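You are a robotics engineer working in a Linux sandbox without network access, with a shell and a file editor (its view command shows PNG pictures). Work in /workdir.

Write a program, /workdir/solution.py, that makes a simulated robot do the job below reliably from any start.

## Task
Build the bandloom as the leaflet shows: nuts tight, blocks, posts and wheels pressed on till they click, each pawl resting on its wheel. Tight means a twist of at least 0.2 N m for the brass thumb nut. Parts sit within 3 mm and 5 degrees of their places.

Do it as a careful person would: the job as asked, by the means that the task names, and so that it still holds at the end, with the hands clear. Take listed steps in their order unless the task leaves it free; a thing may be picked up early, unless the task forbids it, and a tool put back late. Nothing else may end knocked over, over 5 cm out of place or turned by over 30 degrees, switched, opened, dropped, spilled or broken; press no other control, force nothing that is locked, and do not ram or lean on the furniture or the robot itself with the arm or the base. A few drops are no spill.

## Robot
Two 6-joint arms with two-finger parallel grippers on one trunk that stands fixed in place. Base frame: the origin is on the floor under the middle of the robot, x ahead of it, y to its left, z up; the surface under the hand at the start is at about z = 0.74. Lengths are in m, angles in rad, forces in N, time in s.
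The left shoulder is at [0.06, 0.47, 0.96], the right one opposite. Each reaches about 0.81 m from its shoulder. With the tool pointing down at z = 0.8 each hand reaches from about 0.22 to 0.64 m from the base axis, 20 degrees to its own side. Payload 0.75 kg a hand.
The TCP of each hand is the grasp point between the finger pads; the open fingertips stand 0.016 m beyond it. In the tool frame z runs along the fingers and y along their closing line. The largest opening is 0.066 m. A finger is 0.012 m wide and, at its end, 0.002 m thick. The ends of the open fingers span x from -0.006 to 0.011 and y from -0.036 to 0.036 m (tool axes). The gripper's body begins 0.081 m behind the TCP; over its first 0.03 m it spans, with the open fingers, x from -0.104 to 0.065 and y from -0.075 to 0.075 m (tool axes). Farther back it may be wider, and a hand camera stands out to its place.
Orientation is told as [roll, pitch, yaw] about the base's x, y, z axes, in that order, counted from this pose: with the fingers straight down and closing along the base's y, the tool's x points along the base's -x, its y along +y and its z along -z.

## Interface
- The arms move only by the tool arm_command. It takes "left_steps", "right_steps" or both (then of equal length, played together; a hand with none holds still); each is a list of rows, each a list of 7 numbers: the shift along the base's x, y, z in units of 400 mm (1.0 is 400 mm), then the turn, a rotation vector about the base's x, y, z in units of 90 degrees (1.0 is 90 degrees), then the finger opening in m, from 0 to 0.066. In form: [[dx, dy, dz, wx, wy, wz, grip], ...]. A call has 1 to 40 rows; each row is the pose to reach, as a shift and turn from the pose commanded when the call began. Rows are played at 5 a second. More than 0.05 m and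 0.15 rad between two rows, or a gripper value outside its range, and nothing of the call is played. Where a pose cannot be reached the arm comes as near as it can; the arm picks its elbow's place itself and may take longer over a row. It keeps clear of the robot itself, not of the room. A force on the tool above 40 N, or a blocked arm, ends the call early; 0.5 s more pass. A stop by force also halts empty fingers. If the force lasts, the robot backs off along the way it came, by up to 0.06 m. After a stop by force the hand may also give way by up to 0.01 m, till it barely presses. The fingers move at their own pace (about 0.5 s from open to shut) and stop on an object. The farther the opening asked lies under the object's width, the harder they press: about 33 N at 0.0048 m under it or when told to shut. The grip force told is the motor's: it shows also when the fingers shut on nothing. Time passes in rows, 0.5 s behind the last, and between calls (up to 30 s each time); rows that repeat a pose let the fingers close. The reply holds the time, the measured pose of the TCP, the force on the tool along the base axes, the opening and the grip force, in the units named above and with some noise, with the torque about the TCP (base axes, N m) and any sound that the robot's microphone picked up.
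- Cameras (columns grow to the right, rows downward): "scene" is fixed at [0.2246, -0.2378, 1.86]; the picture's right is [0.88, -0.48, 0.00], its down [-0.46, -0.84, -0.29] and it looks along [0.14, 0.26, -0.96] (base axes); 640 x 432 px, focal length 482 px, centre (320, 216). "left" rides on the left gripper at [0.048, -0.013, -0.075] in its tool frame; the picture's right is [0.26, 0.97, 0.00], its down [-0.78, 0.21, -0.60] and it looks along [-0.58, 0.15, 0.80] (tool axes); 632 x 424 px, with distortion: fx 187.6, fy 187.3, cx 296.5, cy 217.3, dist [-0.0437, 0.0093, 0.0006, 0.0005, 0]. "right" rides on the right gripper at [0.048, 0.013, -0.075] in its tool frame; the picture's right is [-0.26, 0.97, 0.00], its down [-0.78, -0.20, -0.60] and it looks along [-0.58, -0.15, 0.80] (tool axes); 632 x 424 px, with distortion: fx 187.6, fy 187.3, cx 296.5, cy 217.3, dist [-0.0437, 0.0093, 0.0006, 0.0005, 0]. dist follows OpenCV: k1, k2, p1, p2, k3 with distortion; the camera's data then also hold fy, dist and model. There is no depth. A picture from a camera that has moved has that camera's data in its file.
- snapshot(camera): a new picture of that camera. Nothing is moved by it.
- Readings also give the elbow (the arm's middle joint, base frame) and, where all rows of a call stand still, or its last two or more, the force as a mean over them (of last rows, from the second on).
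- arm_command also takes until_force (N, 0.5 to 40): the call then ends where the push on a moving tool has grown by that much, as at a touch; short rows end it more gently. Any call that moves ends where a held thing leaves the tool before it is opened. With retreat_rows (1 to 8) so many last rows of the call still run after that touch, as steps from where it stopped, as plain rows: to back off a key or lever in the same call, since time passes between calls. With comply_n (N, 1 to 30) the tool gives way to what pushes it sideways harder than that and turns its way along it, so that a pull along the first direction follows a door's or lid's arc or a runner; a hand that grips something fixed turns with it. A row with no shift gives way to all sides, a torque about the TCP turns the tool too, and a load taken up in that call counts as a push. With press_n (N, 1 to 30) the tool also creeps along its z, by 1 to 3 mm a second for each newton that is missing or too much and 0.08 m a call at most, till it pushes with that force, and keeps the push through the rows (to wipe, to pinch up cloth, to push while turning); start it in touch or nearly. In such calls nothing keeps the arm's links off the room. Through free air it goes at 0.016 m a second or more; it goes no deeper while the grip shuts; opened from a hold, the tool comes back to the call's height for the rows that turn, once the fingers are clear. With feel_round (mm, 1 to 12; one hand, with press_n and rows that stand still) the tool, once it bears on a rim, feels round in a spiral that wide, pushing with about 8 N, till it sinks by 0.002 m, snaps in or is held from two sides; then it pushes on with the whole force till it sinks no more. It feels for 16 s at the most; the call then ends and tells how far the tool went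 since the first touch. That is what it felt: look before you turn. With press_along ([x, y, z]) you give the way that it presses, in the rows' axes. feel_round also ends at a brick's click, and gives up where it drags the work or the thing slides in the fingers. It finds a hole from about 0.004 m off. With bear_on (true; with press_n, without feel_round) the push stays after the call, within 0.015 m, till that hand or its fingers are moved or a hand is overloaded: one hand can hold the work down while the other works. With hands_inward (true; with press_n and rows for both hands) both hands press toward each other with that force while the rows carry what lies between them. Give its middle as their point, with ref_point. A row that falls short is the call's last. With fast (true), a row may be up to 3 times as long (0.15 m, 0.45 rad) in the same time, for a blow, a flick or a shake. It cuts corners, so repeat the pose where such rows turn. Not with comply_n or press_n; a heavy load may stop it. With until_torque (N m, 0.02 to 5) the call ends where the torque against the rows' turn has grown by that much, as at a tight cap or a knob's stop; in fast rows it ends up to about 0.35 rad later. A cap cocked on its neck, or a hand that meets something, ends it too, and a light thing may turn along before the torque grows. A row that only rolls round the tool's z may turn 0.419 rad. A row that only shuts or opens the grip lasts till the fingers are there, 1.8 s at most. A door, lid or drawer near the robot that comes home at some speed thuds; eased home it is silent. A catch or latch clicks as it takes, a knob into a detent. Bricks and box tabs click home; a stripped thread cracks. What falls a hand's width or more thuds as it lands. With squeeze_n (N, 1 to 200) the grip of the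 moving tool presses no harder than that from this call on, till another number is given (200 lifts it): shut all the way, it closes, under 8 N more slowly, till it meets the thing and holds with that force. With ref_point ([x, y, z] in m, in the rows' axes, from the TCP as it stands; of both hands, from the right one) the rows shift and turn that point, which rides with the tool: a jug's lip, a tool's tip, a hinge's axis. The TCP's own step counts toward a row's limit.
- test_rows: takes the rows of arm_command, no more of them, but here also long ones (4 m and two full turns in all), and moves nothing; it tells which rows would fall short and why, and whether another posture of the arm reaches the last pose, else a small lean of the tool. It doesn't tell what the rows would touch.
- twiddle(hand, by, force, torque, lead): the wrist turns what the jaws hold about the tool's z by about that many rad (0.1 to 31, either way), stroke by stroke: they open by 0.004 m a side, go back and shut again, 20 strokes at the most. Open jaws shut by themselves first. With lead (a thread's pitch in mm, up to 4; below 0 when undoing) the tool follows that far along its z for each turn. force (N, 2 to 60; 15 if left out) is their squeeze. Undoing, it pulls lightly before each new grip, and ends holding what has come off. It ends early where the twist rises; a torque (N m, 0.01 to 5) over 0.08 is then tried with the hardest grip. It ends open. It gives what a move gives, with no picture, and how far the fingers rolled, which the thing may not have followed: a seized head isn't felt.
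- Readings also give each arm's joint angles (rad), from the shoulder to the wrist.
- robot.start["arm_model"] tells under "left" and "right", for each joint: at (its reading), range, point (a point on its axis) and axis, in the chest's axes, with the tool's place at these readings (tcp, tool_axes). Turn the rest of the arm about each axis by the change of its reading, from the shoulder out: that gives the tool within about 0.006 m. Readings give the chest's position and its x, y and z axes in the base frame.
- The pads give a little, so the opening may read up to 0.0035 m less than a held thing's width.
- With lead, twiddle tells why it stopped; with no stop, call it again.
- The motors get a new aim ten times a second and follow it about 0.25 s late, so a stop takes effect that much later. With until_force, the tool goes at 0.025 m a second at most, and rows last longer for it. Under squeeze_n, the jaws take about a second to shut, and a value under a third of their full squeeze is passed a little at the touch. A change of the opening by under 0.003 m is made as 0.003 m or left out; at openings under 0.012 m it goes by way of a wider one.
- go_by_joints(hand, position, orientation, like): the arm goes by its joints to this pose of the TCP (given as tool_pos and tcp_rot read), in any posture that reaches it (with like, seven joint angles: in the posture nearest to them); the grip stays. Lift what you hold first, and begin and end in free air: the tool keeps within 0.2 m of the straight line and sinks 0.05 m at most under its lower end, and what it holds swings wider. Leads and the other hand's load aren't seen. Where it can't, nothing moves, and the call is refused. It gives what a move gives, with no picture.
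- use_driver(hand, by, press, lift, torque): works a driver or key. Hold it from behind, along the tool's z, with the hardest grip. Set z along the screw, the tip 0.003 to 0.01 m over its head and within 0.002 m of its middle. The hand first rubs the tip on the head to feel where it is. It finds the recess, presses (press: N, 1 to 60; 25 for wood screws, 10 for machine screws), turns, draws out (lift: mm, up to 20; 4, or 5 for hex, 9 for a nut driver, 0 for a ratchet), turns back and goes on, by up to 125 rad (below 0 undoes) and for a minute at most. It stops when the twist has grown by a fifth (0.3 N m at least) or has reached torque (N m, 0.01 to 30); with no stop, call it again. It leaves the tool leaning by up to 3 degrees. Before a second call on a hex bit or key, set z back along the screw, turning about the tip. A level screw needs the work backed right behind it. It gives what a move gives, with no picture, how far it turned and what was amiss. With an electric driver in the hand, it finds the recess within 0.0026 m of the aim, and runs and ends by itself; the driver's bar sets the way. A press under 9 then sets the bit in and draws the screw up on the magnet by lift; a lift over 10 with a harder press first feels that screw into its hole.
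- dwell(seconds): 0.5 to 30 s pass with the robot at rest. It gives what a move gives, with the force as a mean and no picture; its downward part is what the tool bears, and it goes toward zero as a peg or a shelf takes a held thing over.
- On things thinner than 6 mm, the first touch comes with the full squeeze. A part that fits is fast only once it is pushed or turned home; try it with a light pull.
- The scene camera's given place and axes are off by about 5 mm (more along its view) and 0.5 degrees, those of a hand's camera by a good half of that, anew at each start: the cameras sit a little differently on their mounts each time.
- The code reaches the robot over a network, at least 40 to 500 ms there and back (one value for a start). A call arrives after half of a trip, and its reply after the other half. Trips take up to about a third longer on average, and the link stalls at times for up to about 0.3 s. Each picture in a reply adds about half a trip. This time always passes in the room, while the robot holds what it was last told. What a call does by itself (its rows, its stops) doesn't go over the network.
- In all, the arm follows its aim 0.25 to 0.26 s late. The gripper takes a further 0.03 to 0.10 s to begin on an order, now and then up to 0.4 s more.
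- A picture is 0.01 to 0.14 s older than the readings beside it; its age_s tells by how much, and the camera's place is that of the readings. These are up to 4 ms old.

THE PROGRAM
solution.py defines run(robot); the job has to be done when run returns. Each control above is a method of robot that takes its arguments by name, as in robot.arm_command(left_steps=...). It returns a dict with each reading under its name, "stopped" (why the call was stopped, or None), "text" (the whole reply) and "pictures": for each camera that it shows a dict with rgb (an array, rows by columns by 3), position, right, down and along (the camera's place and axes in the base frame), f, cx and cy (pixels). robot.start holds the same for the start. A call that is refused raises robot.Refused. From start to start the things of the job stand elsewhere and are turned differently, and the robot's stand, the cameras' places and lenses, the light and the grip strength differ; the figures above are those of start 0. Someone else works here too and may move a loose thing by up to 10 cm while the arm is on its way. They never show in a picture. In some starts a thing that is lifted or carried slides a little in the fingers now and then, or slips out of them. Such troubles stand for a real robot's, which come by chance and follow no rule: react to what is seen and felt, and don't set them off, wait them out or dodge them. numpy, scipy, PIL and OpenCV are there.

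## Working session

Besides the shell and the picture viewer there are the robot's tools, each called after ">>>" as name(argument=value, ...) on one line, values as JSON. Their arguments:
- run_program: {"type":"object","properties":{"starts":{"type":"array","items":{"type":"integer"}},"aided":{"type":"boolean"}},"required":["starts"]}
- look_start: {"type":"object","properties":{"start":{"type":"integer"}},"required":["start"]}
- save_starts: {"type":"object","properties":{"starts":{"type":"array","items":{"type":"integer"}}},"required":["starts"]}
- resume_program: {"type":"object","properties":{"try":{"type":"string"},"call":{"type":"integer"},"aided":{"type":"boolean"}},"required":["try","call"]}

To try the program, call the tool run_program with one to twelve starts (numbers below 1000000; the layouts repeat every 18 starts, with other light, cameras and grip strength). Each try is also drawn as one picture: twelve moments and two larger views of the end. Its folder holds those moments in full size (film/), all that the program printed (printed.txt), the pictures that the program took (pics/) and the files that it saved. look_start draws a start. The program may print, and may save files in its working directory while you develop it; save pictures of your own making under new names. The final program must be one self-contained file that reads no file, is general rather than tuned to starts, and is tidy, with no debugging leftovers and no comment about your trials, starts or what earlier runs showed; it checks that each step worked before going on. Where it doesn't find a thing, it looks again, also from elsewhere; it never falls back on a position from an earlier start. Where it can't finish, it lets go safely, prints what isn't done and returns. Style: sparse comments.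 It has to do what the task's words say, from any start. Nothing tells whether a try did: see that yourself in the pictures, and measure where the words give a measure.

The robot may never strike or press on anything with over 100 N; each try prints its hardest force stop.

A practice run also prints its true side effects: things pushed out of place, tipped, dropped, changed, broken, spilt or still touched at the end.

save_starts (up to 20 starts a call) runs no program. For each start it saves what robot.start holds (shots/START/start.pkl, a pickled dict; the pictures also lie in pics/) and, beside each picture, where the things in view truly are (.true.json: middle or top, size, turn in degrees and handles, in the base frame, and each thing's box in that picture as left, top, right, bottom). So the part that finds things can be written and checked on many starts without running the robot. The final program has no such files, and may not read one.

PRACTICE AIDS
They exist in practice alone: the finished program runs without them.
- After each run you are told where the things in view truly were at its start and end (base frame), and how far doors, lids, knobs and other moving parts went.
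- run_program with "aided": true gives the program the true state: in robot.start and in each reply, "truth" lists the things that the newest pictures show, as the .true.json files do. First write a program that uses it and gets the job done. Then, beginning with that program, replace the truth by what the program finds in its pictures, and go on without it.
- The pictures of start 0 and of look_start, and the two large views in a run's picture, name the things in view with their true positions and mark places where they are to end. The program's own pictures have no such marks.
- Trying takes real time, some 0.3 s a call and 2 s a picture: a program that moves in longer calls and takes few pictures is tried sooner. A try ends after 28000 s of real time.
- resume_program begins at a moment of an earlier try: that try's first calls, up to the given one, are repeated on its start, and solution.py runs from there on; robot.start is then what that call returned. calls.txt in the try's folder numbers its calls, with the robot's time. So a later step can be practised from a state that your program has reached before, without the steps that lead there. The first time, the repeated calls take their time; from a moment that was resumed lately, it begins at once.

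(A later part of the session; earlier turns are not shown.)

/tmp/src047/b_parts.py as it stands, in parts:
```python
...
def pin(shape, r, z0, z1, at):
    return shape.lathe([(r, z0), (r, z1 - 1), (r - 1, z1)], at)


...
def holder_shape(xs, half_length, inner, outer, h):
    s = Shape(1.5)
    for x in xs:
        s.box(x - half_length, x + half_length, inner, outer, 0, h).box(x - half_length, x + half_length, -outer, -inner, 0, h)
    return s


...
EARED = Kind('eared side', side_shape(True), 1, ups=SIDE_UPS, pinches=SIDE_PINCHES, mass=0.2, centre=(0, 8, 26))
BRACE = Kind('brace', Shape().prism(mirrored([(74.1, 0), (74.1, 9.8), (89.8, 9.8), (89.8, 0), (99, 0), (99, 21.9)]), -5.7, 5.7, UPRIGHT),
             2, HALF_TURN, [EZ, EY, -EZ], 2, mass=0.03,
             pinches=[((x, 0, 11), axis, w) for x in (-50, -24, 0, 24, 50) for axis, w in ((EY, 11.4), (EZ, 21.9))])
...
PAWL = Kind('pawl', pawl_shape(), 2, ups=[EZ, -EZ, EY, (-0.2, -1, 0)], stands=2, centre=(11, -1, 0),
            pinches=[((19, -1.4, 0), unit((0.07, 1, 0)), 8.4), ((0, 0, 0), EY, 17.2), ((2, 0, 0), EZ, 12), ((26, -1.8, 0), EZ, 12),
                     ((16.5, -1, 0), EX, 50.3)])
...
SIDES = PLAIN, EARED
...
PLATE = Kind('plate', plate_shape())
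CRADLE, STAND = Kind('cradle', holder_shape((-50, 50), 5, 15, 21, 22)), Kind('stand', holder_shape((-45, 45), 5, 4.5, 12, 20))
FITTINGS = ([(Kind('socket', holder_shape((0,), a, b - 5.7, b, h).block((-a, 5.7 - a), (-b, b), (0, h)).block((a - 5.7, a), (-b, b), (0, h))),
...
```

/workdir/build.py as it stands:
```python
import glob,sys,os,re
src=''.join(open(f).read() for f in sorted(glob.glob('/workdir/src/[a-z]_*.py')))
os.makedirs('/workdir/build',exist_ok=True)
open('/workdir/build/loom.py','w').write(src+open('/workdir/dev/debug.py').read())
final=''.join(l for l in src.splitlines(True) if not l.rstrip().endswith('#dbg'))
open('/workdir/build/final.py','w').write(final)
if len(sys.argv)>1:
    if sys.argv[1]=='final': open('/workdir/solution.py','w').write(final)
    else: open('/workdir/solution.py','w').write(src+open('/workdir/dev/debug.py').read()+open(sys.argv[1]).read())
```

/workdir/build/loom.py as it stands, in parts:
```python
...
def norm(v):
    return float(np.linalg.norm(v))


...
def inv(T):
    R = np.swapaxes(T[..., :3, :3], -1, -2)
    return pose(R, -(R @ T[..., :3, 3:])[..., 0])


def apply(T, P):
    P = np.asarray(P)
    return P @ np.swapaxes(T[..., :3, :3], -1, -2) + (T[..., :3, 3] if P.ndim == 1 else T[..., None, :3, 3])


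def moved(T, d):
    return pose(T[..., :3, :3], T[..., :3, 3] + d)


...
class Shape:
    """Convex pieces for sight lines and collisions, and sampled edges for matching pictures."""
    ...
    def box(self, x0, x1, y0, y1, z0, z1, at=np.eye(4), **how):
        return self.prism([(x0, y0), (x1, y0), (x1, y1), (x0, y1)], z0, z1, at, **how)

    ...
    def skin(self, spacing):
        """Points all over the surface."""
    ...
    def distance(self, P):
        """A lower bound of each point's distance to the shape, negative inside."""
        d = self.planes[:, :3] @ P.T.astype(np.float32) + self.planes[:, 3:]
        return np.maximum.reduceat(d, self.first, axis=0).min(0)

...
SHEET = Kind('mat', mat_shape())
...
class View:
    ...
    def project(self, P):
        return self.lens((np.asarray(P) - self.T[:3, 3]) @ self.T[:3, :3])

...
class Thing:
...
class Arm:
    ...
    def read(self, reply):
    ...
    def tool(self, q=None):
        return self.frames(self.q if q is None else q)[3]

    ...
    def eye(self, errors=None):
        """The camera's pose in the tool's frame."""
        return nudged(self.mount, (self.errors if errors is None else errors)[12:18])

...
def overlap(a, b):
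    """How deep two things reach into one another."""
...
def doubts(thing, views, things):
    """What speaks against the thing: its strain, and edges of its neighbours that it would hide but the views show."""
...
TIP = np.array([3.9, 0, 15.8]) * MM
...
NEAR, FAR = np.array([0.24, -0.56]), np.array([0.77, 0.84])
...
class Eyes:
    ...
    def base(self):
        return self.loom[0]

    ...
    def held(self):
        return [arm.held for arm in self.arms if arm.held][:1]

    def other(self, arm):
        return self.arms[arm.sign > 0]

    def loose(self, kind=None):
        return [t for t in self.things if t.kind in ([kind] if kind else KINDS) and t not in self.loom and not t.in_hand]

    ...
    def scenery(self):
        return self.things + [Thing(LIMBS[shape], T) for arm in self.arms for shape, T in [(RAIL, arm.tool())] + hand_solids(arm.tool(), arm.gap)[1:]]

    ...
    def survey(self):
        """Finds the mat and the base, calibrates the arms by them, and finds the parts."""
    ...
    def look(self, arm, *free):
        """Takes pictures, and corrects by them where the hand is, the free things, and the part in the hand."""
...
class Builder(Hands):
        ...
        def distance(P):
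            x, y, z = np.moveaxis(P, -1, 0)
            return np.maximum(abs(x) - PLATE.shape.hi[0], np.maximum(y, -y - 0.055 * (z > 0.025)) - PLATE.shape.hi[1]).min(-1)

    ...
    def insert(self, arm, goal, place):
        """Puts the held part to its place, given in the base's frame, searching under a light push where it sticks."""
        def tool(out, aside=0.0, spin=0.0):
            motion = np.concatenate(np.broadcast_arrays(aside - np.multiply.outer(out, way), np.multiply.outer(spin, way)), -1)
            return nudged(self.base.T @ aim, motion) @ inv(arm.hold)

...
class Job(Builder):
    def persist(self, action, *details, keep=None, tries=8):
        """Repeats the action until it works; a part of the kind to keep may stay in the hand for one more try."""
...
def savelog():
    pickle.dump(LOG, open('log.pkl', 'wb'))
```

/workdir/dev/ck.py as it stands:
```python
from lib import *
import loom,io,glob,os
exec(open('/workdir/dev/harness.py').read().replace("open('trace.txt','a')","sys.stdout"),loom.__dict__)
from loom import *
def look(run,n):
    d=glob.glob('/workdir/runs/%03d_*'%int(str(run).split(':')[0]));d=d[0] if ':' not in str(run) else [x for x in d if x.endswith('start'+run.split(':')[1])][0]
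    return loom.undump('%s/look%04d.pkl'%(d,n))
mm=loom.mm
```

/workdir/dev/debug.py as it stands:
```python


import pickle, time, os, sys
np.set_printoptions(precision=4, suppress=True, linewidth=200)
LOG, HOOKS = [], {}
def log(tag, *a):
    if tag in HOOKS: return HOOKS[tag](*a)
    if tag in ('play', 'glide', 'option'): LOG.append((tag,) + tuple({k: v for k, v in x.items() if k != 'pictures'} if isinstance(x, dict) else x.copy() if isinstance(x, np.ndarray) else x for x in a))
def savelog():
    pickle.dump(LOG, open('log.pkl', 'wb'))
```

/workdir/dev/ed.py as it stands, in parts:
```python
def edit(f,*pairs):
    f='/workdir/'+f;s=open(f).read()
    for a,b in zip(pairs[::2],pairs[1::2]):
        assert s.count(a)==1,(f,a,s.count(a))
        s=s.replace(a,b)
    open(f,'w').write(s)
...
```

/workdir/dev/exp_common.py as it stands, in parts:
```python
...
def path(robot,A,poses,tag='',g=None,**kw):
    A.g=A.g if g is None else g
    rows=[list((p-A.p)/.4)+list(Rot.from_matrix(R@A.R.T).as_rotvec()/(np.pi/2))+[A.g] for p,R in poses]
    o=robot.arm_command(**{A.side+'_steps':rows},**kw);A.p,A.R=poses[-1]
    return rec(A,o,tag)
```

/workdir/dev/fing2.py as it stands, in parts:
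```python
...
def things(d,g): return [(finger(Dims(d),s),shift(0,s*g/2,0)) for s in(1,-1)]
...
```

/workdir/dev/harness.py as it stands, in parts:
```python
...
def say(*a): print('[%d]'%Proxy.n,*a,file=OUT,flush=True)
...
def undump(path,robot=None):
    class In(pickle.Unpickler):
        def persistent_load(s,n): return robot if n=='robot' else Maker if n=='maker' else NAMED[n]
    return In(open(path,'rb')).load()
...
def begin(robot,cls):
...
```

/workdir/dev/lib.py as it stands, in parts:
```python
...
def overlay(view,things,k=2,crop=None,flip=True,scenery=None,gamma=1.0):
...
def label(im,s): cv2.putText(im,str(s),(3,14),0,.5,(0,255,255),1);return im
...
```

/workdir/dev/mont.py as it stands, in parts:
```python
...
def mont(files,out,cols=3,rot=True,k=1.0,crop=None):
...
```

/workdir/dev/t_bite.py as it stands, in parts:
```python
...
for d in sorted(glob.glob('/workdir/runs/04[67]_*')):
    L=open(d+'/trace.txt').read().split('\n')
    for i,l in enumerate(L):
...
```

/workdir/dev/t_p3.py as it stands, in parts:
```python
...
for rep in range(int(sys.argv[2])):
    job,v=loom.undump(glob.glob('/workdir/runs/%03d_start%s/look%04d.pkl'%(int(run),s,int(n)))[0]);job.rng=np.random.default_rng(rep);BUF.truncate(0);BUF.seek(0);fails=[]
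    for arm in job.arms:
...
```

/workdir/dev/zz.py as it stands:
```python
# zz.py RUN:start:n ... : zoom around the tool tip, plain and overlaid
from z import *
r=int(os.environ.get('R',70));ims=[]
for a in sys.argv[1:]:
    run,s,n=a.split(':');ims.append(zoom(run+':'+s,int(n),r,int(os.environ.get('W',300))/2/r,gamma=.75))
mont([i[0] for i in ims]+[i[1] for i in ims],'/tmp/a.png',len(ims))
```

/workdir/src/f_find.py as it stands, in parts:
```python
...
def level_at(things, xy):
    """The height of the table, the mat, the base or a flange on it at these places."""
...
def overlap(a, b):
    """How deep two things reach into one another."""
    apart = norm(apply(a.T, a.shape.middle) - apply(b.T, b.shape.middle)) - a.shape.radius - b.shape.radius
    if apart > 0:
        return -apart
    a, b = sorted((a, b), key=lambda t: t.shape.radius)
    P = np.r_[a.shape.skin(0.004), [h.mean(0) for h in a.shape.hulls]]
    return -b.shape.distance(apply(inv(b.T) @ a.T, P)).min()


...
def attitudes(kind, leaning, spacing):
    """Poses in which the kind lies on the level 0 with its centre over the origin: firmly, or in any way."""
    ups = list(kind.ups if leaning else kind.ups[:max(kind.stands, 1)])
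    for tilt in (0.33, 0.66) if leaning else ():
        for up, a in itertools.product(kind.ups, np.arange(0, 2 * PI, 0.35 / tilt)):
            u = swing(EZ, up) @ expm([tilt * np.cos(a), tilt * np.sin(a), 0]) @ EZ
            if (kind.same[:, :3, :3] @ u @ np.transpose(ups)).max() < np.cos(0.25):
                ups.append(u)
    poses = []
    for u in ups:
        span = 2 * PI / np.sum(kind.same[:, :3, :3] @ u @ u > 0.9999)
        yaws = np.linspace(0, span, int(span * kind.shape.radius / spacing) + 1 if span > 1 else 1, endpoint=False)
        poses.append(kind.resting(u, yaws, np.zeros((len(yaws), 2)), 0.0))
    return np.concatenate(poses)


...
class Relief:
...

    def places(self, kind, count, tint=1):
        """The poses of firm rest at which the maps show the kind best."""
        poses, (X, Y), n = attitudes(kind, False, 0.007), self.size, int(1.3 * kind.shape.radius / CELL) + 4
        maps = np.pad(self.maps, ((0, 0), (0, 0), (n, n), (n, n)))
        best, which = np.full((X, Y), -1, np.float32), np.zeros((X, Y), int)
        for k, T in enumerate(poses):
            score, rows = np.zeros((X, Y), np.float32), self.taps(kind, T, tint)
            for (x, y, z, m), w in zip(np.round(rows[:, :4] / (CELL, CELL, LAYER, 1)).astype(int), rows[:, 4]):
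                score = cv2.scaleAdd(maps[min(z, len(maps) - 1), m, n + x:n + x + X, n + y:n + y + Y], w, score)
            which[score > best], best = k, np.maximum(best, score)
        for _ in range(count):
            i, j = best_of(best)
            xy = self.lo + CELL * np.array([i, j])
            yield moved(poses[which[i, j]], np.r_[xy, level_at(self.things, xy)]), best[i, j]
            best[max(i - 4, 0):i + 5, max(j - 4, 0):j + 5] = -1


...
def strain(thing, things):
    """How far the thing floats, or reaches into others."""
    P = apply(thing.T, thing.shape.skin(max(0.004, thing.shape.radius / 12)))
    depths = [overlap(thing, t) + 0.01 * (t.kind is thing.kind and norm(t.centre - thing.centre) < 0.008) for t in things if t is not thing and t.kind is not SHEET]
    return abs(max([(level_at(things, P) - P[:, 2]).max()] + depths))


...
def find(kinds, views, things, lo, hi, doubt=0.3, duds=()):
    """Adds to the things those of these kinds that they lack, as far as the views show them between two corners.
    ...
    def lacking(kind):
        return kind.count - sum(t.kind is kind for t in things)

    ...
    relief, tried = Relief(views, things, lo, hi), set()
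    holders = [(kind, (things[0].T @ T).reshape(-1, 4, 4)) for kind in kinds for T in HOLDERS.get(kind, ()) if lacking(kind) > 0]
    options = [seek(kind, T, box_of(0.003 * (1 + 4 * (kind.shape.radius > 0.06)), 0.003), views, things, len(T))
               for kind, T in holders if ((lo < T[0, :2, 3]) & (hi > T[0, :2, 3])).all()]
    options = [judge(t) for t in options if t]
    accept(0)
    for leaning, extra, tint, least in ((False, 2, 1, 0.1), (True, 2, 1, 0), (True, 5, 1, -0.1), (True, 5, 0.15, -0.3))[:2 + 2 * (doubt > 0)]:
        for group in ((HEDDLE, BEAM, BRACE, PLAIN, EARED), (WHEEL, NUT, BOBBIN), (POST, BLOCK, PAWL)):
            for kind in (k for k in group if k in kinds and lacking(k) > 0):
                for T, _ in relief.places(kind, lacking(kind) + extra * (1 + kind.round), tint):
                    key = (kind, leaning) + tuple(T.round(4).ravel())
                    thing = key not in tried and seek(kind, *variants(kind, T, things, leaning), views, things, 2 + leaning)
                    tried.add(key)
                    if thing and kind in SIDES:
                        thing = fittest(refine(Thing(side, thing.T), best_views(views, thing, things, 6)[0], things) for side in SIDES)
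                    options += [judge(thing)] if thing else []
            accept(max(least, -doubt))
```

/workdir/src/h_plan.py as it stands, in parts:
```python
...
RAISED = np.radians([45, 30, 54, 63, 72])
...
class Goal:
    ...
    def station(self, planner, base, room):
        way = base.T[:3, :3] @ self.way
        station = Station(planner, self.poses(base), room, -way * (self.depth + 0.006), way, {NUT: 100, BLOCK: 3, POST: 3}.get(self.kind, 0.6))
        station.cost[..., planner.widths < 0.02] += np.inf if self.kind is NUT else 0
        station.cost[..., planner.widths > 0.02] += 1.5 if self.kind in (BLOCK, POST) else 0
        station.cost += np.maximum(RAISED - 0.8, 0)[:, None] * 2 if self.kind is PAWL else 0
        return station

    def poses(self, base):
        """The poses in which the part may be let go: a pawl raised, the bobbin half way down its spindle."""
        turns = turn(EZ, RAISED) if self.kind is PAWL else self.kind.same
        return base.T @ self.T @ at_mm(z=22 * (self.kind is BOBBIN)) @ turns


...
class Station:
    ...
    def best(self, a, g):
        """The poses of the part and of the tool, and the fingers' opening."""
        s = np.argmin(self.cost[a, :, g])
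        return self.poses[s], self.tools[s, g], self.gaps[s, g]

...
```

View /tmp/a.png

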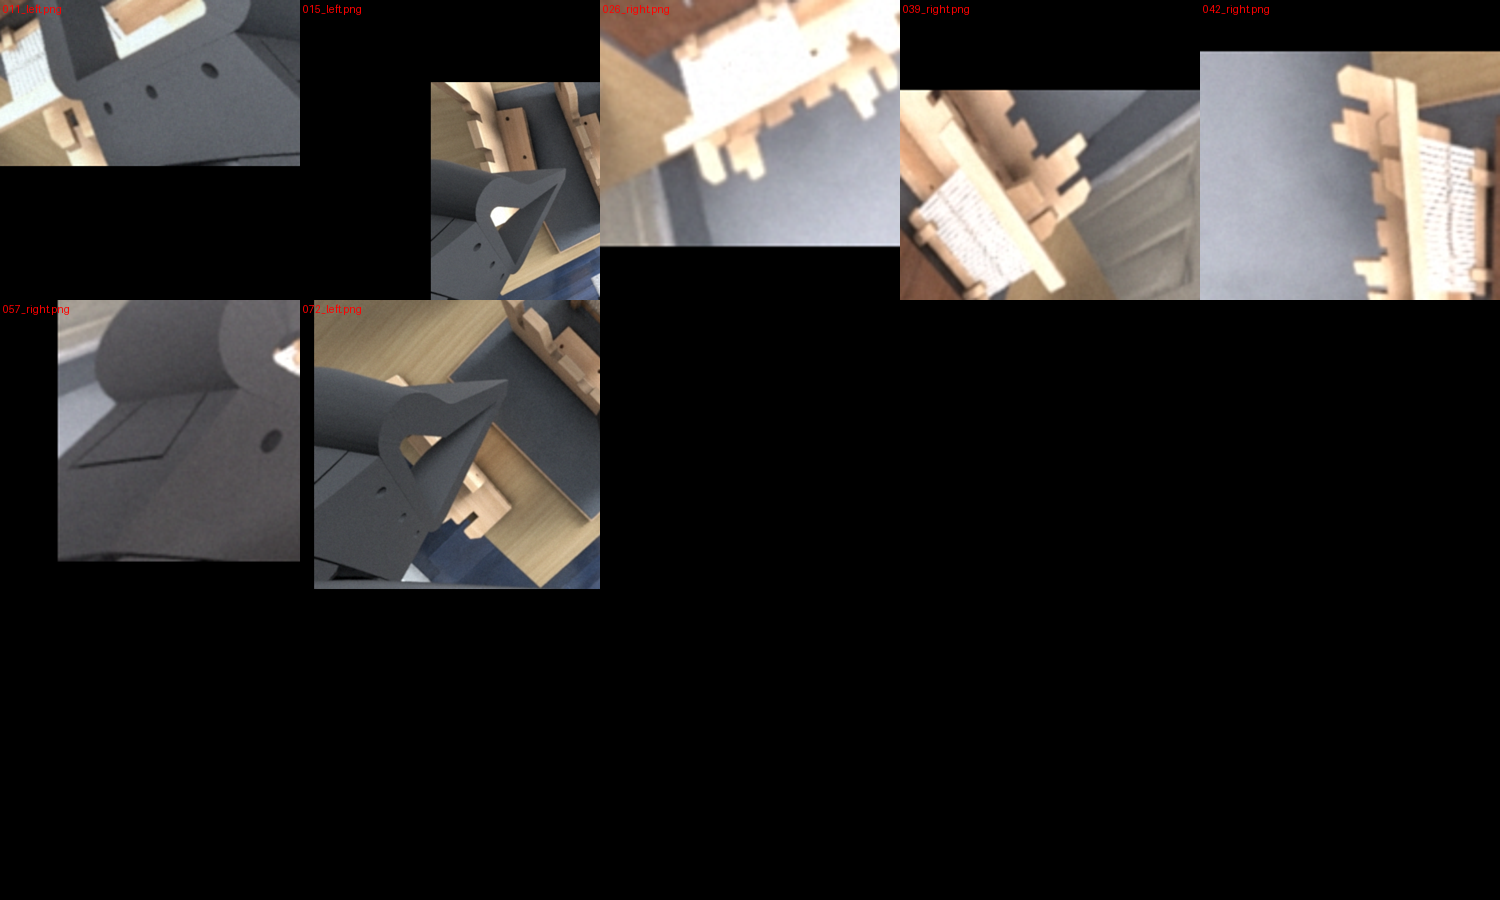

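```bash
cd /workdir/dev; cat z.py; R=70 W=420 python zz.py 50:77:1192 50:77:1201 50:77:1206; ls ../runs/050_start77/look12[01]*; grep -n "^120[0-9] \|^121[0-3] " ../runs/050_start77/calls.txt
```

```text
# z.py RUN n... : zoom on the held (or nearest) thing, plain and with overlay
from ck import *
def zoom(run,n,r=60,k=5,thing=None,gamma=.55):
    d=glob.glob('/workdir/runs/%03d_*'%int(str(run).split(':')[0]));d=d[0] if ':' not in str(run) else [x for x in d if x.endswith('start'+run.split(':')[1])][0]
    n=min((int(f[-8:-4]) for f in glob.glob(d+'/look*.pkl')),key=lambda m:abs(m-n))
    job,v=look(run,n);t=thing(job) if thing else job.held[0] if job.held else min((t for t in job.things if t.kind in KINDS[1:]),key=lambda t:norm(t.centre-apply(v.arm.tool(),TIP)))
    u=v.project(t.centre);c=(u[0]-r,u[1]-r,u[0]+r,u[1]+r)
    return [label(overlay(v,x,k,c,scenery=job.scenery(),gamma=gamma),n) for x in ([],[t]+[x for x in job.loom if x is not t])]
if __name__=='__main__':
    r=int(os.environ.get('R',60))
    ims=[zoom(sys.argv[1],int(n),r,220/r) for n in sys.argv[2:]]
    mont([i[0] for i in ims]+[i[1] for i in ims],'/tmp/a.png',len(ims))
../runs/050_start77/look1201.pkl
../runs/050_start77/look1206.pkl
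1200:1200 2543.4 s snapshot
1201:1201 2543.7 s snapshot
1202:1202 2546.3 s arm_command
1203:1203 2548.6 s arm_command
1204:1204 2550.8 s arm_command
1205:1205 2551.0 s snapshot
1206:1206 2551.3 s snapshot
1207:1207 2553.1 s arm_command
1208:1208 2555.3 s arm_command
1209:1209 2559.9 s arm_command
1210:1210 2565.5 s arm_command
1211:1211 2566.4 s go_by_joints
1212:1212 2566.5 s snapshot
1213:1213 2572.9 s arm_command
```

View /tmp/a.png

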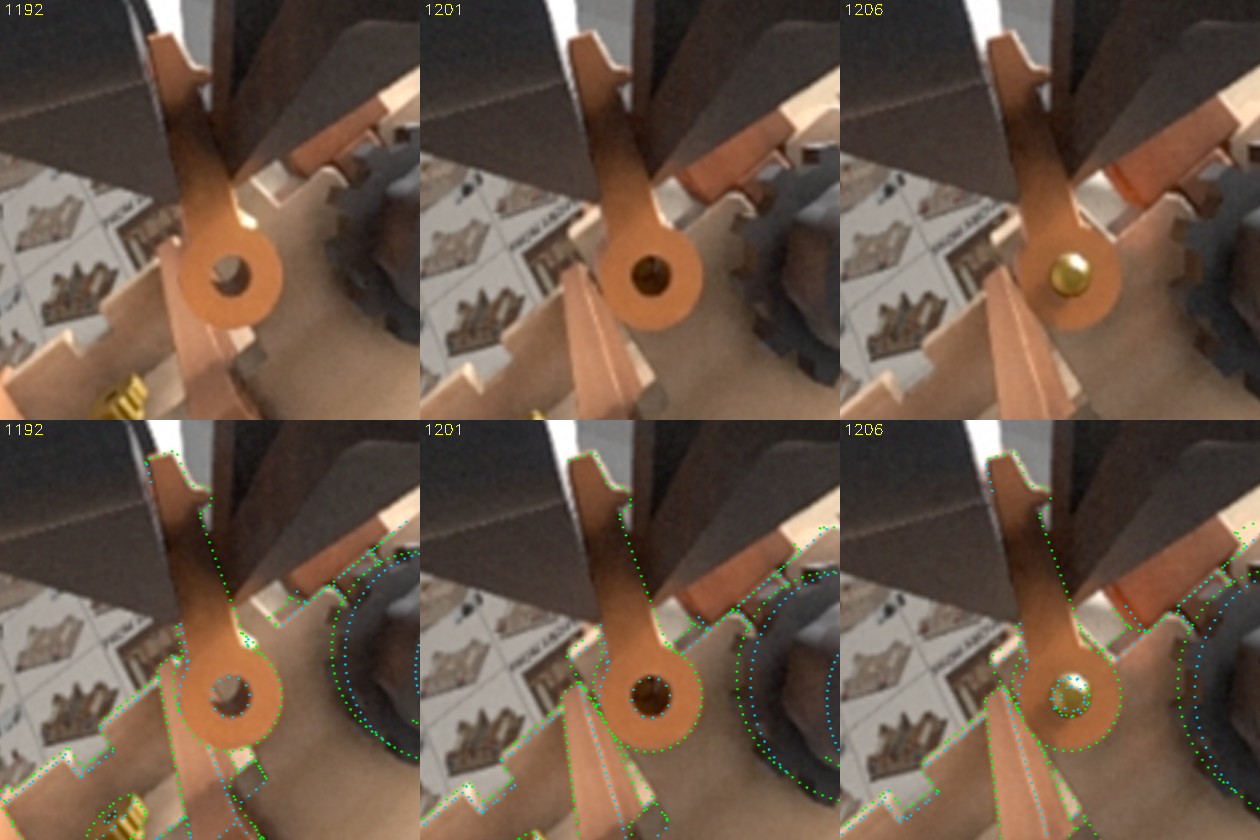

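```bash
cd /workdir/dev; cat > t_pw.py <<'EOF'
# pawl releases: grasp, tool direction in the base's frame, and how far out the pawl stood afterwards
from dry import *
import re
rows=[]
for d in sorted(glob.glob('/workdir/runs/04[3-7]_*')+glob.glob('/workdir/runs/050_*')):
    if not os.path.exists(d+'/trace.txt'): continue
    L=open(d+'/trace.txt').read().splitlines()
    for i,l in enumerate(L):
        if 'inserted pawl' in l:
            n=int(l[1:l.index(']')]);f=d+'/look%04d.pkl'%n
            if not os.path.exists(f): continue
            try: job,v=loom.undump(f)
            except Exception as e: continue
            arm=next(a for a in job.arms if a.held);T=inv(job.base.T)@arm.tool();P=inv(job.base.T)@arm.held.T;e=np.sign(P[0,3])
            G=inv(arm.held.T)@arm.tool()
            before=[float(x) for x in L[i-1].split()[2:5]] if ' in ' in L[i-1] else [0,0,0]
            nxt=next((m for m in L[i+1:i+30] if 'placed' in m or 'MISHAP' in m),'')
            z=T[:3,2]*(e,1,1);raised=np.degrees(np.arcsin(P[2,0]))
            rows.append((round(arm.width*1e3),z[1],'%s %d %s w%.0f z %s tip %s up %.0f in %.1f | %s'%(d[-11:],n,arm.side[0],arm.width*1e3,z.round(2),(apply(G,TIP)*1e3).round(0),raised,before[1],nxt[7:60])))
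for r in sorted(rows): print(r[2])
EOF
python t_pw.py > /tmp/pw.txt; wc -l /tmp/pw.txt; cut -c1-150 /tmp/pw.txt | awk '$4!="w11" && $4!="w12"'; awk '$4=="w11" || $4=="w12"' /tmp/pw.txt | sed 's/.*placed//' | awk '{print $2}' | sort -n | tr '\n' ' '
```

```text
79 /tmp/pw.txt
050_start89 1281 l w7 z [-0.27  0.87 -0.41] tip [18. -1.  1.] up 63 in -2.1 |   placed -0.5 -0.1 1.5 27.7 -91.9 -18.9 pawl
046_start56 1263 r w7 z [-0.17  0.96 -0.21] tip [19. -2. -1.] up 63 in 1.1 |   placed 0.1 -3.1 -1.1 20.1 -66.5 2.5 pawl
044_start37 1224 l w8 z [-0.82  0.47 -0.34] tip [16. -2.  0.] up 30 in -0.9 |   placed 0.2 -1.2 -1.2 13.6 120.8 12.2 pawl
046_start48 1236 l w8 z [-0.39  0.48 -0.79] tip [20. -1.  3.] up 73 in -0.4 |   placed 0.1 0.3 -1.0 17.5 131.4 0.9 pawl
044_start39 1121 l w8 z [-0.82  0.48 -0.32] tip [16. -1. -0.] up 29 in -1.1 |   placed 0.7 -1.5 -0.7 16.8 126.7 22.3 pawl
045_start46 1653 l w8 z [-0.39  0.48 -0.79] tip [16. -2. -4.] up 72 in -1.1 |   placed 0.4 -1.0 -0.4 12.4 -52.4 -0.1 pawl
046_start55 1135 l w8 z [-0.61  0.49 -0.62] tip [16. -2.  1.] up 54 in 1.0 |   placed 0.1 0.8 -0.6 7.5 52.6 10.9 pawl
046_start52 1239 l w8 z [-0.67  0.49 -0.55] tip [14. -2. -1.] up 45 in -0.2 |   placed 0.3 -0.8 -0.5 8.6 120.4 0.3 pawl
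045_start44 1154 l w8 z [-0.81  0.49 -0.33] tip [17. -1. -1.] up 30 in -2.5 |   placed 0.5 -1.0 -1.1 19.0 120.4 -3.8 pawl
047_start75 1358 l w8 z [-0.7   0.49 -0.52] tip [16. -1. -2.] up 45 in -0.5 |   placed 0.2 -1.0 -0.6 6.9 -51.1 -4.7 pawl
047_start62 1047 l w8 z [-0.8   0.5  -0.34] tip [16. -1.  0.] up 30 in 0.0 |   placed 0.1 -0.3 -0.5 13.8 43.8 17.7 pawl
050_start66 1272 l w8 z [-0.69  0.5  -0.52] tip [19. -1. -1.] up 45 in -0.4 |   placed -0.1 -0.9 -0.2 2.2 40.3 1.7 pawl
047_start69 1171 l w8 z [-0.69  0.5  -0.52] tip [17. -2. -1.] up 45 in 1.5 |   placed 0.3 0.5 -0.5 11.3 119.8 -2.2 pawl
050_start67 1153 l w8 z [-0.69  0.51 -0.52] tip [17. -3.  2.] up 45 in -0.4 |   placed 0.3 -1.1 -0.9 10.9 123.9 -6.7 pawl
046_start49 1224 l w8 z [-0.79  0.51 -0.33] tip [19. -1. -0.] up 31 in -4.4 |   placed -0.2 -5.6 -0.1 30.4 29.7 34.6 pawl
050_start65 1187 r w8 z [-0.34  0.61 -0.72] tip [15. -1. -7.] up 72 in 0.1 |   placed -0.1 -0.7 -0.8 17.8 -148.6 -19.5 pawl
045_start47 1176 r w8 z [-0.59  0.68 -0.44] tip [15. -2. -3.] up 45 in 0.2 |   placed -0.2 -0.6 -0.4 5.6 -113.2 15.6 pawl
046_start52 1312 l w8 z [-0.67  0.69 -0.27] tip [18. -0. -1.] up 30 in 1.4 |   placed -0.1 -0.1 -0.4 3.2 -41.2 -28.2 pawl
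044_start39 1185 l w8 z [-0.58  0.69 -0.43] tip [18. -1. -1.] up 45 in -1.1 |   placed -0.2 -2.6 -0.1 6.2 -40.5 7.4 pawl
050_start66 1329 l w8 z [-0.59  0.7  -0.41] tip [16. -1. -1.] up 45 in -0.3 |   placed 0.4 -2.7 -2.1 19.8 -57.3 -20.4 pawl
044_start37 1282 l w8 z [-0.57  0.71 -0.43] tip [16. -0. -0.] up 45 in -0.8 |   placed 0.1 -3.4 -0.2 6.5 -50.6 -2.8 pawl
046_start48 1306 l w8 z [-0.58  0.71 -0.4 ] tip [18. -2. -1.] up 45 in -0.0 |   placed -0.2 -3.6 -0.7 21.2 -49.6 -14.6 pawl
046_start54 1283 l w8 z [-0.5   0.71 -0.5 ] tip [18. -1. -1.] up 54 in 1.7 |   placed -0.1 0.5 -0.6 -10.0 -58.1 -0.3 pawl
050_start73 1449 l w8 z [-0.65  0.71 -0.27] tip [18. -0. -2.] up 30 in -0.1 |   placed -0.0 -0.7 -1.0 1.4 -142.1 -37.4 pawl
046_start55 1189 l w8 z [-0.56  0.71 -0.42] tip [17. -0. -1.] up 45 in 1.4 |   placed -0.0 -0.0 -1.0 3.5 -144.1 -21.8 pawl
047_start68 1421 l w8 z [-0.28  0.71 -0.64] tip [16. -2. -4.] up 72 in 1.1 |   placed -0.1 -0.8 -0.1 -10.3 -60.1 7.9 pawl
050_start82 1260 r w8 z [-0.34  0.85 -0.41] tip [17. -1. -2.] up 63 in -0.0 |   placed -0.1 -0.9 -0.5 26.4 -127.8 6.9 pawl
045_start43 1260 r w8 z [-0.39  0.85 -0.35] tip [19. -1.  1.] up 54 in 0.7 |   placed -0.7 -3.6 -0.4 9.0 -128.2 -6.9 pawl
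047_start69 1315 l w8 z [-0.41  0.85 -0.32] tip [17. -1. -2.] up 44 in 1.3 |   placed -0.5 -3.1 0.1 7.5 -47.4 -2.0 pawl
047_start62 1103 l w8 z [-0.39  0.85 -0.34] tip [16. -1. -1.] up 45 in 1.5 |   placed -0.1 -2.4 -1.1 9.8 -127.1 -7.9 pawl
045_start42 1213 l w8 z [-0.41  0.86 -0.31] tip [17. -0. -1.] up 45 in 1.5 |   placed -0.2 -3.5 -0.5 -1.9 -116.2 16.1 pawl
046_start49 1351 l w8 z [-0.42  0.86 -0.3 ] tip [19. -2. -1.] up 45 in 1.5 |   placed 0.0 -2.4 -0.5 16.7 -45.1 7.9 pawl
045_start41 1244 r w8 z [-0.25  0.86 -0.45] tip [19. -0. -3.] up 72 in 1.0 |   placed 0.0 -0.0 -0.7 5.6 -40.6 -5.3 pawl
047_start71 1172 l w8 z [-0.4   0.86 -0.32] tip [20. -2. -0.] up 45 in -1.9 |   placed -0.0 -3.6 -0.3 -12.7 -125.1 -12.3 pawl
050_start67 1258 l w8 z [-0.39  0.86 -0.31] tip [18.  0. -3.] up 45 in 0.5 |   placed 0.2 -0.9 -0.4 5.0 -50.2 -1.2 pawl
045_start40 1270 r w8 z [-0.23  0.87 -0.44] tip [16. -2. -0.] up 72 in 0.6 |   placed 0.2 -0.1 -0.3 9.5 -49.9 -3.2 pawl
045_start44 1218 l w8 z [-0.38  0.87 -0.31] tip [17. -2. -0.] up 44 in -0.3 |   placed 0.8 -8.4 0.7 56.7 -23.0 -29.8 pawl
050_start77 1206 r w8 z [-0.23  0.88 -0.42] tip [17. -2. -2.] up 72 in -1.5 | MISHAP the pawl fell off
047_start71 1101 l w8 z [-0.2   0.88 -0.43] tip [19. -2. -0.] up 72 in -1.1 |   placed 0.1 -3.3 0.5 -5.0 56.6 14.2 pawl
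045_start45 1104 r w16 z [-0.16  0.87 -0.47] tip [-3.  0.  1.] up 72 in 0.7 |   placed -0.0 0.0 -0.2 3.5 49.4 7.3 pawl
047_start61 1339 l w16 z [-0.1   0.96 -0.24] tip [-1.  1. -2.] up 63 in 1.3 |   placed -0.0 -0.6 -0.8 4.8 -136.9 -34.8 pawl
050_start74 1357 r w16 z [-0.14  0.97 -0.22] tip [-1. -1. -1.] up 63 in 1.6 |   placed -0.1 -1.5 0.4 3.4 -61.8 -25.5 pawl
050_start82 1151 l w49 z [ 0.31  0.8  -0.51] tip [17. -6.  3.] up 29 in 0.2 |   placed 0.3 0.1 -0.3 14.8 33.9 -2.5 pawl
047_start63 1215 r w49 z [ 0.25  0.88 -0.41] tip [16. -3. -3.] up 30 in 1.3 |   placed 0.1 0.5 -1.4 -10.4 -161.3 3.7 pawl
050_start81 1114 r w49 z [ 0.14  0.97 -0.22] tip [16. -1.  2.] up 30 in 0.7 |   placed -0.0 0.6 -0.2 -18.3 30.2 7.9 pawl
050_start81 1183 r w49 z [ 0.11  0.97 -0.2 ] tip [17. -3. -3.] up 30 in 1.0 |   placed -0.3 0.3 -0.1 -24.3 -131.2 0.4 pawl
047_start63 1131 r w49 z [ 0.12  0.97 -0.2 ] tip [18. -2.  2.] up 30 in 1.0 |   placed -0.1 -3.9 -0.4 -5.0 60.0 -54.4 pawl
-4.9 -2.5 -1.5 -1.4 -1.3 -1.2 -1.0 -1.0 -0.9 -0.8 -0.7 -0.6 -0.4 -0.3 -0.3 -0.2 -0.2 0.0 0.1 0.1 0.2 0.4 0.5 0.6 0.6 0.6 0.7 0.7 0.8 0.8 0.9 1.0 
```

```bash
cd /workdir/dev; cat > /tmp/t.py <<'EOF'
import sys;sys.path.insert(0,'/workdir/dev')
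from z import *
ims=[]
for n in (1292,1294,1581):
    job,v=look('50:77',n);t=min(job.loose(PAWL),key=lambda t:norm(t.centre-(.5,-.1,.76)));r=60
    u=v.project(t.centre);c=(u[0]-r,u[1]-r,u[0]+r,u[1]+r)
    ims.append([label(overlay(v,x,3.5,c,scenery=job.scenery(),gamma=.75),n) for x in ([],[t]+[x for x in job.things if x.kind is CRADLE])])
    print([(x.kind.name,round(overlap(t,x)*1e3,1)) for x in job.things if x is not t and overlap(t,x)>-.02], apply(inv(job.things[0].T),t.centre))
mont([i[0] for i in ims]+[i[1] for i in ims],'/tmp/a.png',3)
EOF
python /tmp/t.py; grep -n "def holder_shape" -A10 ../src/b_parts.py;  grep -n "def pawl_shape" -A6 ../src/b_parts.py
```

```text
[('mat', np.float32(-2.0)), ('base', np.float64(-2.7)), ('cradle', np.float32(2.3)), ('cradle', np.float32(-18.2))] [ 0.0221 -0.1854  0.0105]
[('mat', np.float32(-3.2)), ('base', np.float64(-3.4)), ('cradle', np.float32(2.4)), ('cradle', np.float32(-17.7))] [ 0.0217 -0.1859  0.011 ]
[('mat', np.float32(0.7)), ('base', np.float64(-4.1)), ('cradle', np.float32(2.9)), ('cradle', np.float32(-19.4))] [ 0.022  -0.1847  0.0098]
71:def holder_shape(xs, half_length, inner, outer, h):
72-    s = Shape(1.5)
73-    for x in xs:
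74-        s.box(x - half_length, x + half_length, inner, outer, 0, h).box(x - half_length, x + half_length, -outer, -inner, 0, h)
75-    return s
76-
77-
78-PINS = ([(x, MID + y, 2.6, 8.3) for x in (-70, 70) for y in (-55, 55)] + [(0, MID + y, 2.8, 20.8) for y in (-40, 40)]
79-        + [(70, 95.6, 2.8, 46)])
80-SOCKETS = [(-72.5, -191.7 - 60 * i, 13, 13.6, 17.7) for i in range(4)] + [(x, -408, 16.8, 12.9, 12.8) for x in (58.9, 133.7)]
81-HALF_TURN = turn(EZ, np.array([0, PI]))
40:def pawl_shape():
41-    eye = [(8.6 * np.cos(a), 8.6 * np.sin(a)) for a in np.linspace(0.565, 2 * PI - 0.694, 16)]
42-    tooth, tip = [(30, -5.5), (31, -8.4), (34.3, -8.4), (35, -5.5)], [(41.7, -5.5), (41.7, -0.1), (29.4, 1.5)]
43-    s = Shape(1.5).prism(eye + tooth + tip, -6, 6, solid=False).circle(3.2, 6).circle(3.2, -6, facing=-1)
44-    for outline in (eye, tooth, [eye[0], eye[-1]] + tip):
45-        s.solid([(x, y, z) for x, y in outline for z in (-6, 6)])
46-    return s
```

View /tmp/a.png

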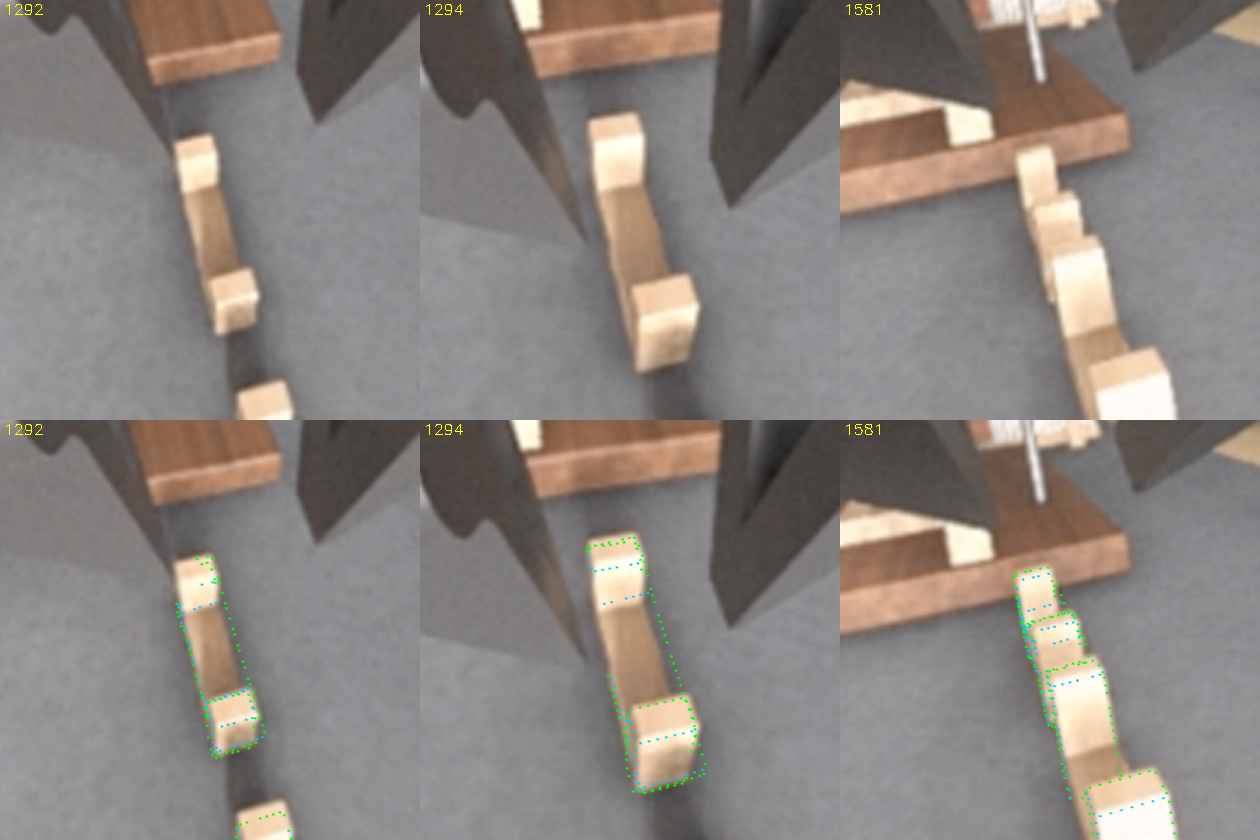

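```bash
cd /workdir; python - <<'EOF'
import sys; sys.path.insert(0,'dev')
from ed import *
edit('src/b_parts.py',"""def holder_shape(xs, half_length, inner, outer, h):
    s = Shape(1.5)
    for x in xs:
        s.box(x - half_length, x + half_length, inner, outer, 0, h).box(x - half_length, x + half_length, -outer, -inner, 0, h)
    return s
""","""def holder_shape(xs, half_length, inner, outer, h, floor=0):
    s = Shape(1.5)
    for x in xs:
        for span in [(inner, outer, 0, h), (-outer, -inner, 0, h)] + [(-inner, inner, 0, floor)] * bool(floor):
            s.box(x - half_length, x + half_length, *span)
    return s
""","holder_shape((-50, 50), 5, 15, 21, 22))","holder_shape((-50, 50), 5, 15, 21, 22, 7))")
edit('src/h_plan.py',"""        station.cost += np.maximum(RAISED - 0.8, 0)[:, None] * 2 if self.kind is PAWL else 0
""","""        if self.kind is PAWL:
            # Let go by its arm, a pawl rests on a finger, which must not draw back along the pin.
            lengthways = (station.tools[..., :3, 2] @ way - 0.55).clip(0) * (planner.widths < 0.0095)
            station.cost += 2 * (RAISED[:, None] - 0.8).clip(0) + 12 * lengthways
""")
edit('src/f_find.py',"    for tilt in (0.33, 0.66) if leaning else ():","    for tilt in (0.33, 0.66) if leaning and kind.shape.radius < 0.06 else ():",
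'''    def places(self, kind, count, tint=1):
        """The poses of firm rest at which the maps show the kind best."""
        poses, (X, Y), n = attitudes(kind, False, 0.007),''','''    def places(self, kind, count, tint, toppled):
        """The poses of rest at which the maps show the kind best."""
        poses, (X, Y), n = attitudes(kind, toppled, 0.007),''',
"""            for kind in (k for k in group if k in kinds and lacking(k) > 0):
                for T, _ in relief.places(kind, lacking(kind) + extra * (1 + kind.round), tint):
""","""            for kind, toppled in itertools.product(group, (False, True)):
                if kind not in kinds or lacking(kind) <= 0 or toppled and not (leaning and kind in (BRACE, *SIDES)):
                    continue
                for T in relief.places(kind, lacking(kind) + extra * (1 + kind.round), tint, toppled):
""","            yield moved(poses[which[i, j]], np.r_[xy, level_at(self.things, xy)]), best[i, j]","            yield moved(poses[which[i, j]], np.r_[xy, level_at(self.things, xy)])")
EOF
grep -n "places(" src/*.py dev/*.py | head; python build.py dev/x_j.py; cd dev; cat > /tmp/t.py <<'EOF'
import sys;sys.path.insert(0,'/workdir/dev')
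from z import *
import time
job,views=loom.undump('/workdir/runs/050_start70/survey.pkl')
things=[t for t in job.things if t.merit>0.05];n=len(things)
vs=[v for v in views if v.arm.side=='left'][6:]
t0=time.process_time()
for vs in (vs,views+[job.scene]):
    th=things[:];find([EARED],vs,th,NEAR-.05,FAR+.05,.3);print([(t.kind.name,apply(t.T,t.shape.middle),t.T[2,:3],t.fit,t.merit) for t in th[n:]],time.process_time()-t0)
t=Thing(CRADLE,np.eye(4));ims=[]
for n in (1292,1294,1581):
    job,v=look('50:77',n);t=min(job.loose(PAWL),key=lambda t:norm(t.centre-(.5,-.1,.76)));r=60
    u=v.project(t.centre);c=(u[0]-r,u[1]-r,u[0]+r,u[1]+r)
    ims.append(overlay(v,[x for x in job.things if x.kind is CRADLE],3.5,c,scenery=[x for x in job.scenery() if x is not t],gamma=.75));print(strain(t,job.things))
mont(ims,'/tmp/a.png',3)
EOF
python /tmp/t.py
```

```text
src/f_find.py:284:    def places(self, kind, count, tint, toppled):
src/f_find.py:368:                for T in relief.places(kind, lacking(kind) + extra * (1 + kind.round), tint, toppled):
dev/t_rel.py:11:        C=list(R.places(kind,25))
[('eared side', array([0.5882, 0.7491, 0.7728]), array([0.0047, 0.9746, 0.224 ]), np.float64(0.6936802164307), np.float64(0.35450685133752324))] 14.737534679
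[('eared side', array([0.5883, 0.7491, 0.7726]), array([0.0029, 0.9746, 0.2238]), np.float64(0.5791944354584694), np.float64(0.1812340170798501))] 32.369878175000004
0.0023194589
0.0023598224
0.0029494893
```

View /tmp/a.png

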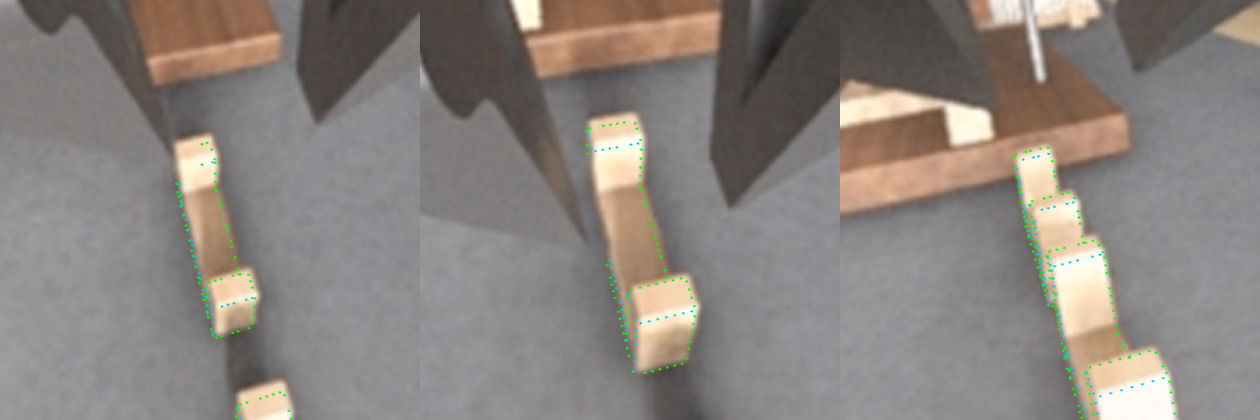

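```bash
cd /workdir/dev; cat > /tmp/t.py <<'EOF'
import sys;sys.path.insert(0,'/workdir/dev')
from z import *
def depth(a,b):
    P=np.r_[a.shape.skin(0.004),[h.mean(0) for h in a.shape.hulls]];return -b.shape.distance(apply(inv(b.T)@a.T,P))
for n in (1292,1294,1581,1583):
    job,v=look('50:77',n);t=min(job.loose(PAWL),key=lambda t:norm(t.centre-(.5,-.1,.76)))
    c=max([x for x in job.things if x.kind is CRADLE],key=lambda x:overlap(t,x))
    print(depth(t,c).max(),depth(c,t).max(),(depth(t,c)>0).mean(),t.T[2,:3],doubts(t,[v],job.things))
# real parts next to fittings
for d in sorted(glob.glob('/workdir/runs/050_*')):
    job,views=loom.undump(d+'/survey.pkl')
    for t in job.loose():
        for c in job.things:
            if c is not t and c.kind is not SHEET and overlap(t,c)>0.0005: print(d[-2:],t.kind.name,c.kind.name,'%.1f %.1f %.2f merit %.2f'%(depth(t,c).max()*1e3,depth(c,t).max()*1e3,(depth(t,c)>0).mean(),t.merit))
EOF
python /tmp/t.py | awk 'NR<=4 || $4>1.2 || $5>1.2'
```

```text
0.0023194589 0.0058824765 0.28 [-0.1222 -0.991   0.0551] 0.053718837062516234
0.0023598224 0.0055946154 0.22285714285714286 [-0.1881 -0.9802  0.0621] 0.05173186499564941
0.0029494893 0.005277749 0.2057142857142857 [ 0.1314 -0.9901  0.0485] 0.01348468
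0.0027682548 0.005393367 0.17142857142857143 [ 0.1431 -0.9871  0.0716] 0.008047647
```

```bash
cd /workdir; python - <<'EOF'
import sys; sys.path.insert(0,'dev')
from ed import *
edit('src/f_find.py',"""    apart = norm(apply(a.T, a.shape.middle) - apply(b.T, b.shape.middle)) - a.shape.radius - b.shape.radius
    if apart > 0:
        return -apart
    a, b = sorted((a, b), key=lambda t: t.shape.radius)
    P = np.r_[a.shape.skin(0.004), [h.mean(0) for h in a.shape.hulls]]
    return -b.shape.distance(apply(inv(b.T) @ a.T, P)).min()
""","""    def depth(one, other):
        P = np.r_[one.shape.skin(0.004), [h.mean(0) for h in one.shape.hulls]]
        return -other.shape.distance(apply(inv(other.T) @ one.T, P)).min()

    apart = norm(apply(a.T, a.shape.middle) - apply(b.T, b.shape.middle)) - a.shape.radius - b.shape.radius
    if apart > 0:
        return -apart
    a, b = sorted((a, b), key=lambda t: t.shape.radius)
    return max(depth(a, b), depth(b, a)) if b.kind is CRADLE else depth(a, b)
""")
EOF
python build.py dev/x_j.py; cd dev; sed -n 40,100p dry.py
```

```text
Builder.close=close;drag0=Builder.drag
def drag(s,*a): s.arms[0].want=.0056;drag0(s,*a)
Builder.drag=drag
Builder.take_stock=lambda s:[s.park(a) for a in s.arms]
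for name in ('look','look_in_hand','look_across','find_loom'): setattr(Builder,name,count)
def picture(*a): loom.say('  posted');raise Blocked()
Builder.picture=picture
def inspect(s,goal,arm=None):
    goal.aside=.002;goal.out=.006*(goal.kind is NUT and not any(getattr(a,'turned',0)>37 for a in s.arms));goal.spin=0
    if goal.kind is PAWL:
        goal.k=getattr(goal,'k',0)+1;goal.out=.003*(goal.k==1);goal.spin=.1*np.sign(goal.T[0,3])*(goal.k<3)
Builder.inspect=inspect;home0=Builder.press_home
def home(s,goal):
    for a in s.arms: a.pressing=1
    home0(s,goal)
    for a in s.arms: a.pressing=0
Builder.press_home=home
loom.HOOKS['mishap']=lambda e:(fails.append(str(e) if isinstance(e,Mishap) else loom.traceback.format_exc()[-300:]),loom.say('MISHAP',e))
def make(n):
    arms,scene,things,views=cached(n,'found');job=Job(arms[0].robot);job.arms=arms;job.things=things;job.scene=scene;job.loom=[t for t in things if t.kind is BASE]
    for a in arms: a.heard=job.heard;a.q=a.joints(pose(expm(-1.1*a.sign*EZ)@DOWN,(.18,.23*a.sign,1)))
    for t in job.loose():
        if t.shape.radius<.06 and strain(t,[x for x in things if x.kind in (SHEET,BASE)])>.001 and lowest([t.solid])<level_at(things,t.centre): t.T=moved(t.T,EZ*(level_at(things,t.centre)-lowest([t.solid])).clip(0,.004))
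    return job
if __name__=='__main__':
  for n in map(int,sys.argv[1:]):
    job=make(n);t0=time.process_time();BUF.truncate(0);BUF.seek(0);N.update(calls=0,rows=0,looks=0);fails=[]
    try: job.persist(job.site_base,tries=4)
    except Mishap as e: fails.append('SITE')
    for goal in job.goals:
        try: job.persist(job.place,goal,keep=goal.kind,tries=5)
        except Mishap as e:
            fails.append('GAVE UP');loom.say('FAIL',e)
            t=goal.thing or next((a.held for a in job.arms if a.held),None) or (job.loose(goal.kind)+[None])[0]
            for a in job.arms: a.held=None;a.gap=WIDEST;a.q=a.joints(pose(expm(-1.1*a.sign*EZ)@DOWN,(.18,.23*a.sign,1)))
            if t: fails[-1]+=' %s %s%s'%(t.kind.name,t.centre.round(2),t.T[2,:3].round(1));t.in_hand=False;t.T=job.base.T@goal.T;job.loom.append(t)
    txt=BUF.getvalue();open('/tmp/dry%d.txt'%n,'w').write(txt)
    print(n,'%.0fs'%(time.process_time()-t0),*N.values(),'base',job.base.T[:2,3].round(3),'%.0f'%np.degrees(heading(job.base.T[:3,0])),'str %.1f'%job.stretch(job.base.T),'site',txt.count('site'),'closes',txt.count('close'),'oor',txt.count('OUT OF'),fails,flush=True)
```

```bash
cd /workdir; cat > dev/x_n.py <<'EOF'
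exec(open('/workdir/dev/harness.py').read())
K=1
def run(robot):
    job,resumed=begin(robot,Job)
    try:
        try:
            for goal in [g for g in job.goals if not g.done][:K]:
                job.persist(job.place,goal,keep=goal.kind,tries=8)
        except Mishap as e: say('GAVE UP',e)
    except Halt as e: say('GAVE UP halt',e)
    savelog();print('undone',[g.kind.name for g in job.goals if not g.done])
EOF
python build.py dev/x_n.py; cd dev; (python dry.py 5 11 13 9 > /tmp/d1.txt 2>&1 &)
```

```text
(no output)
```

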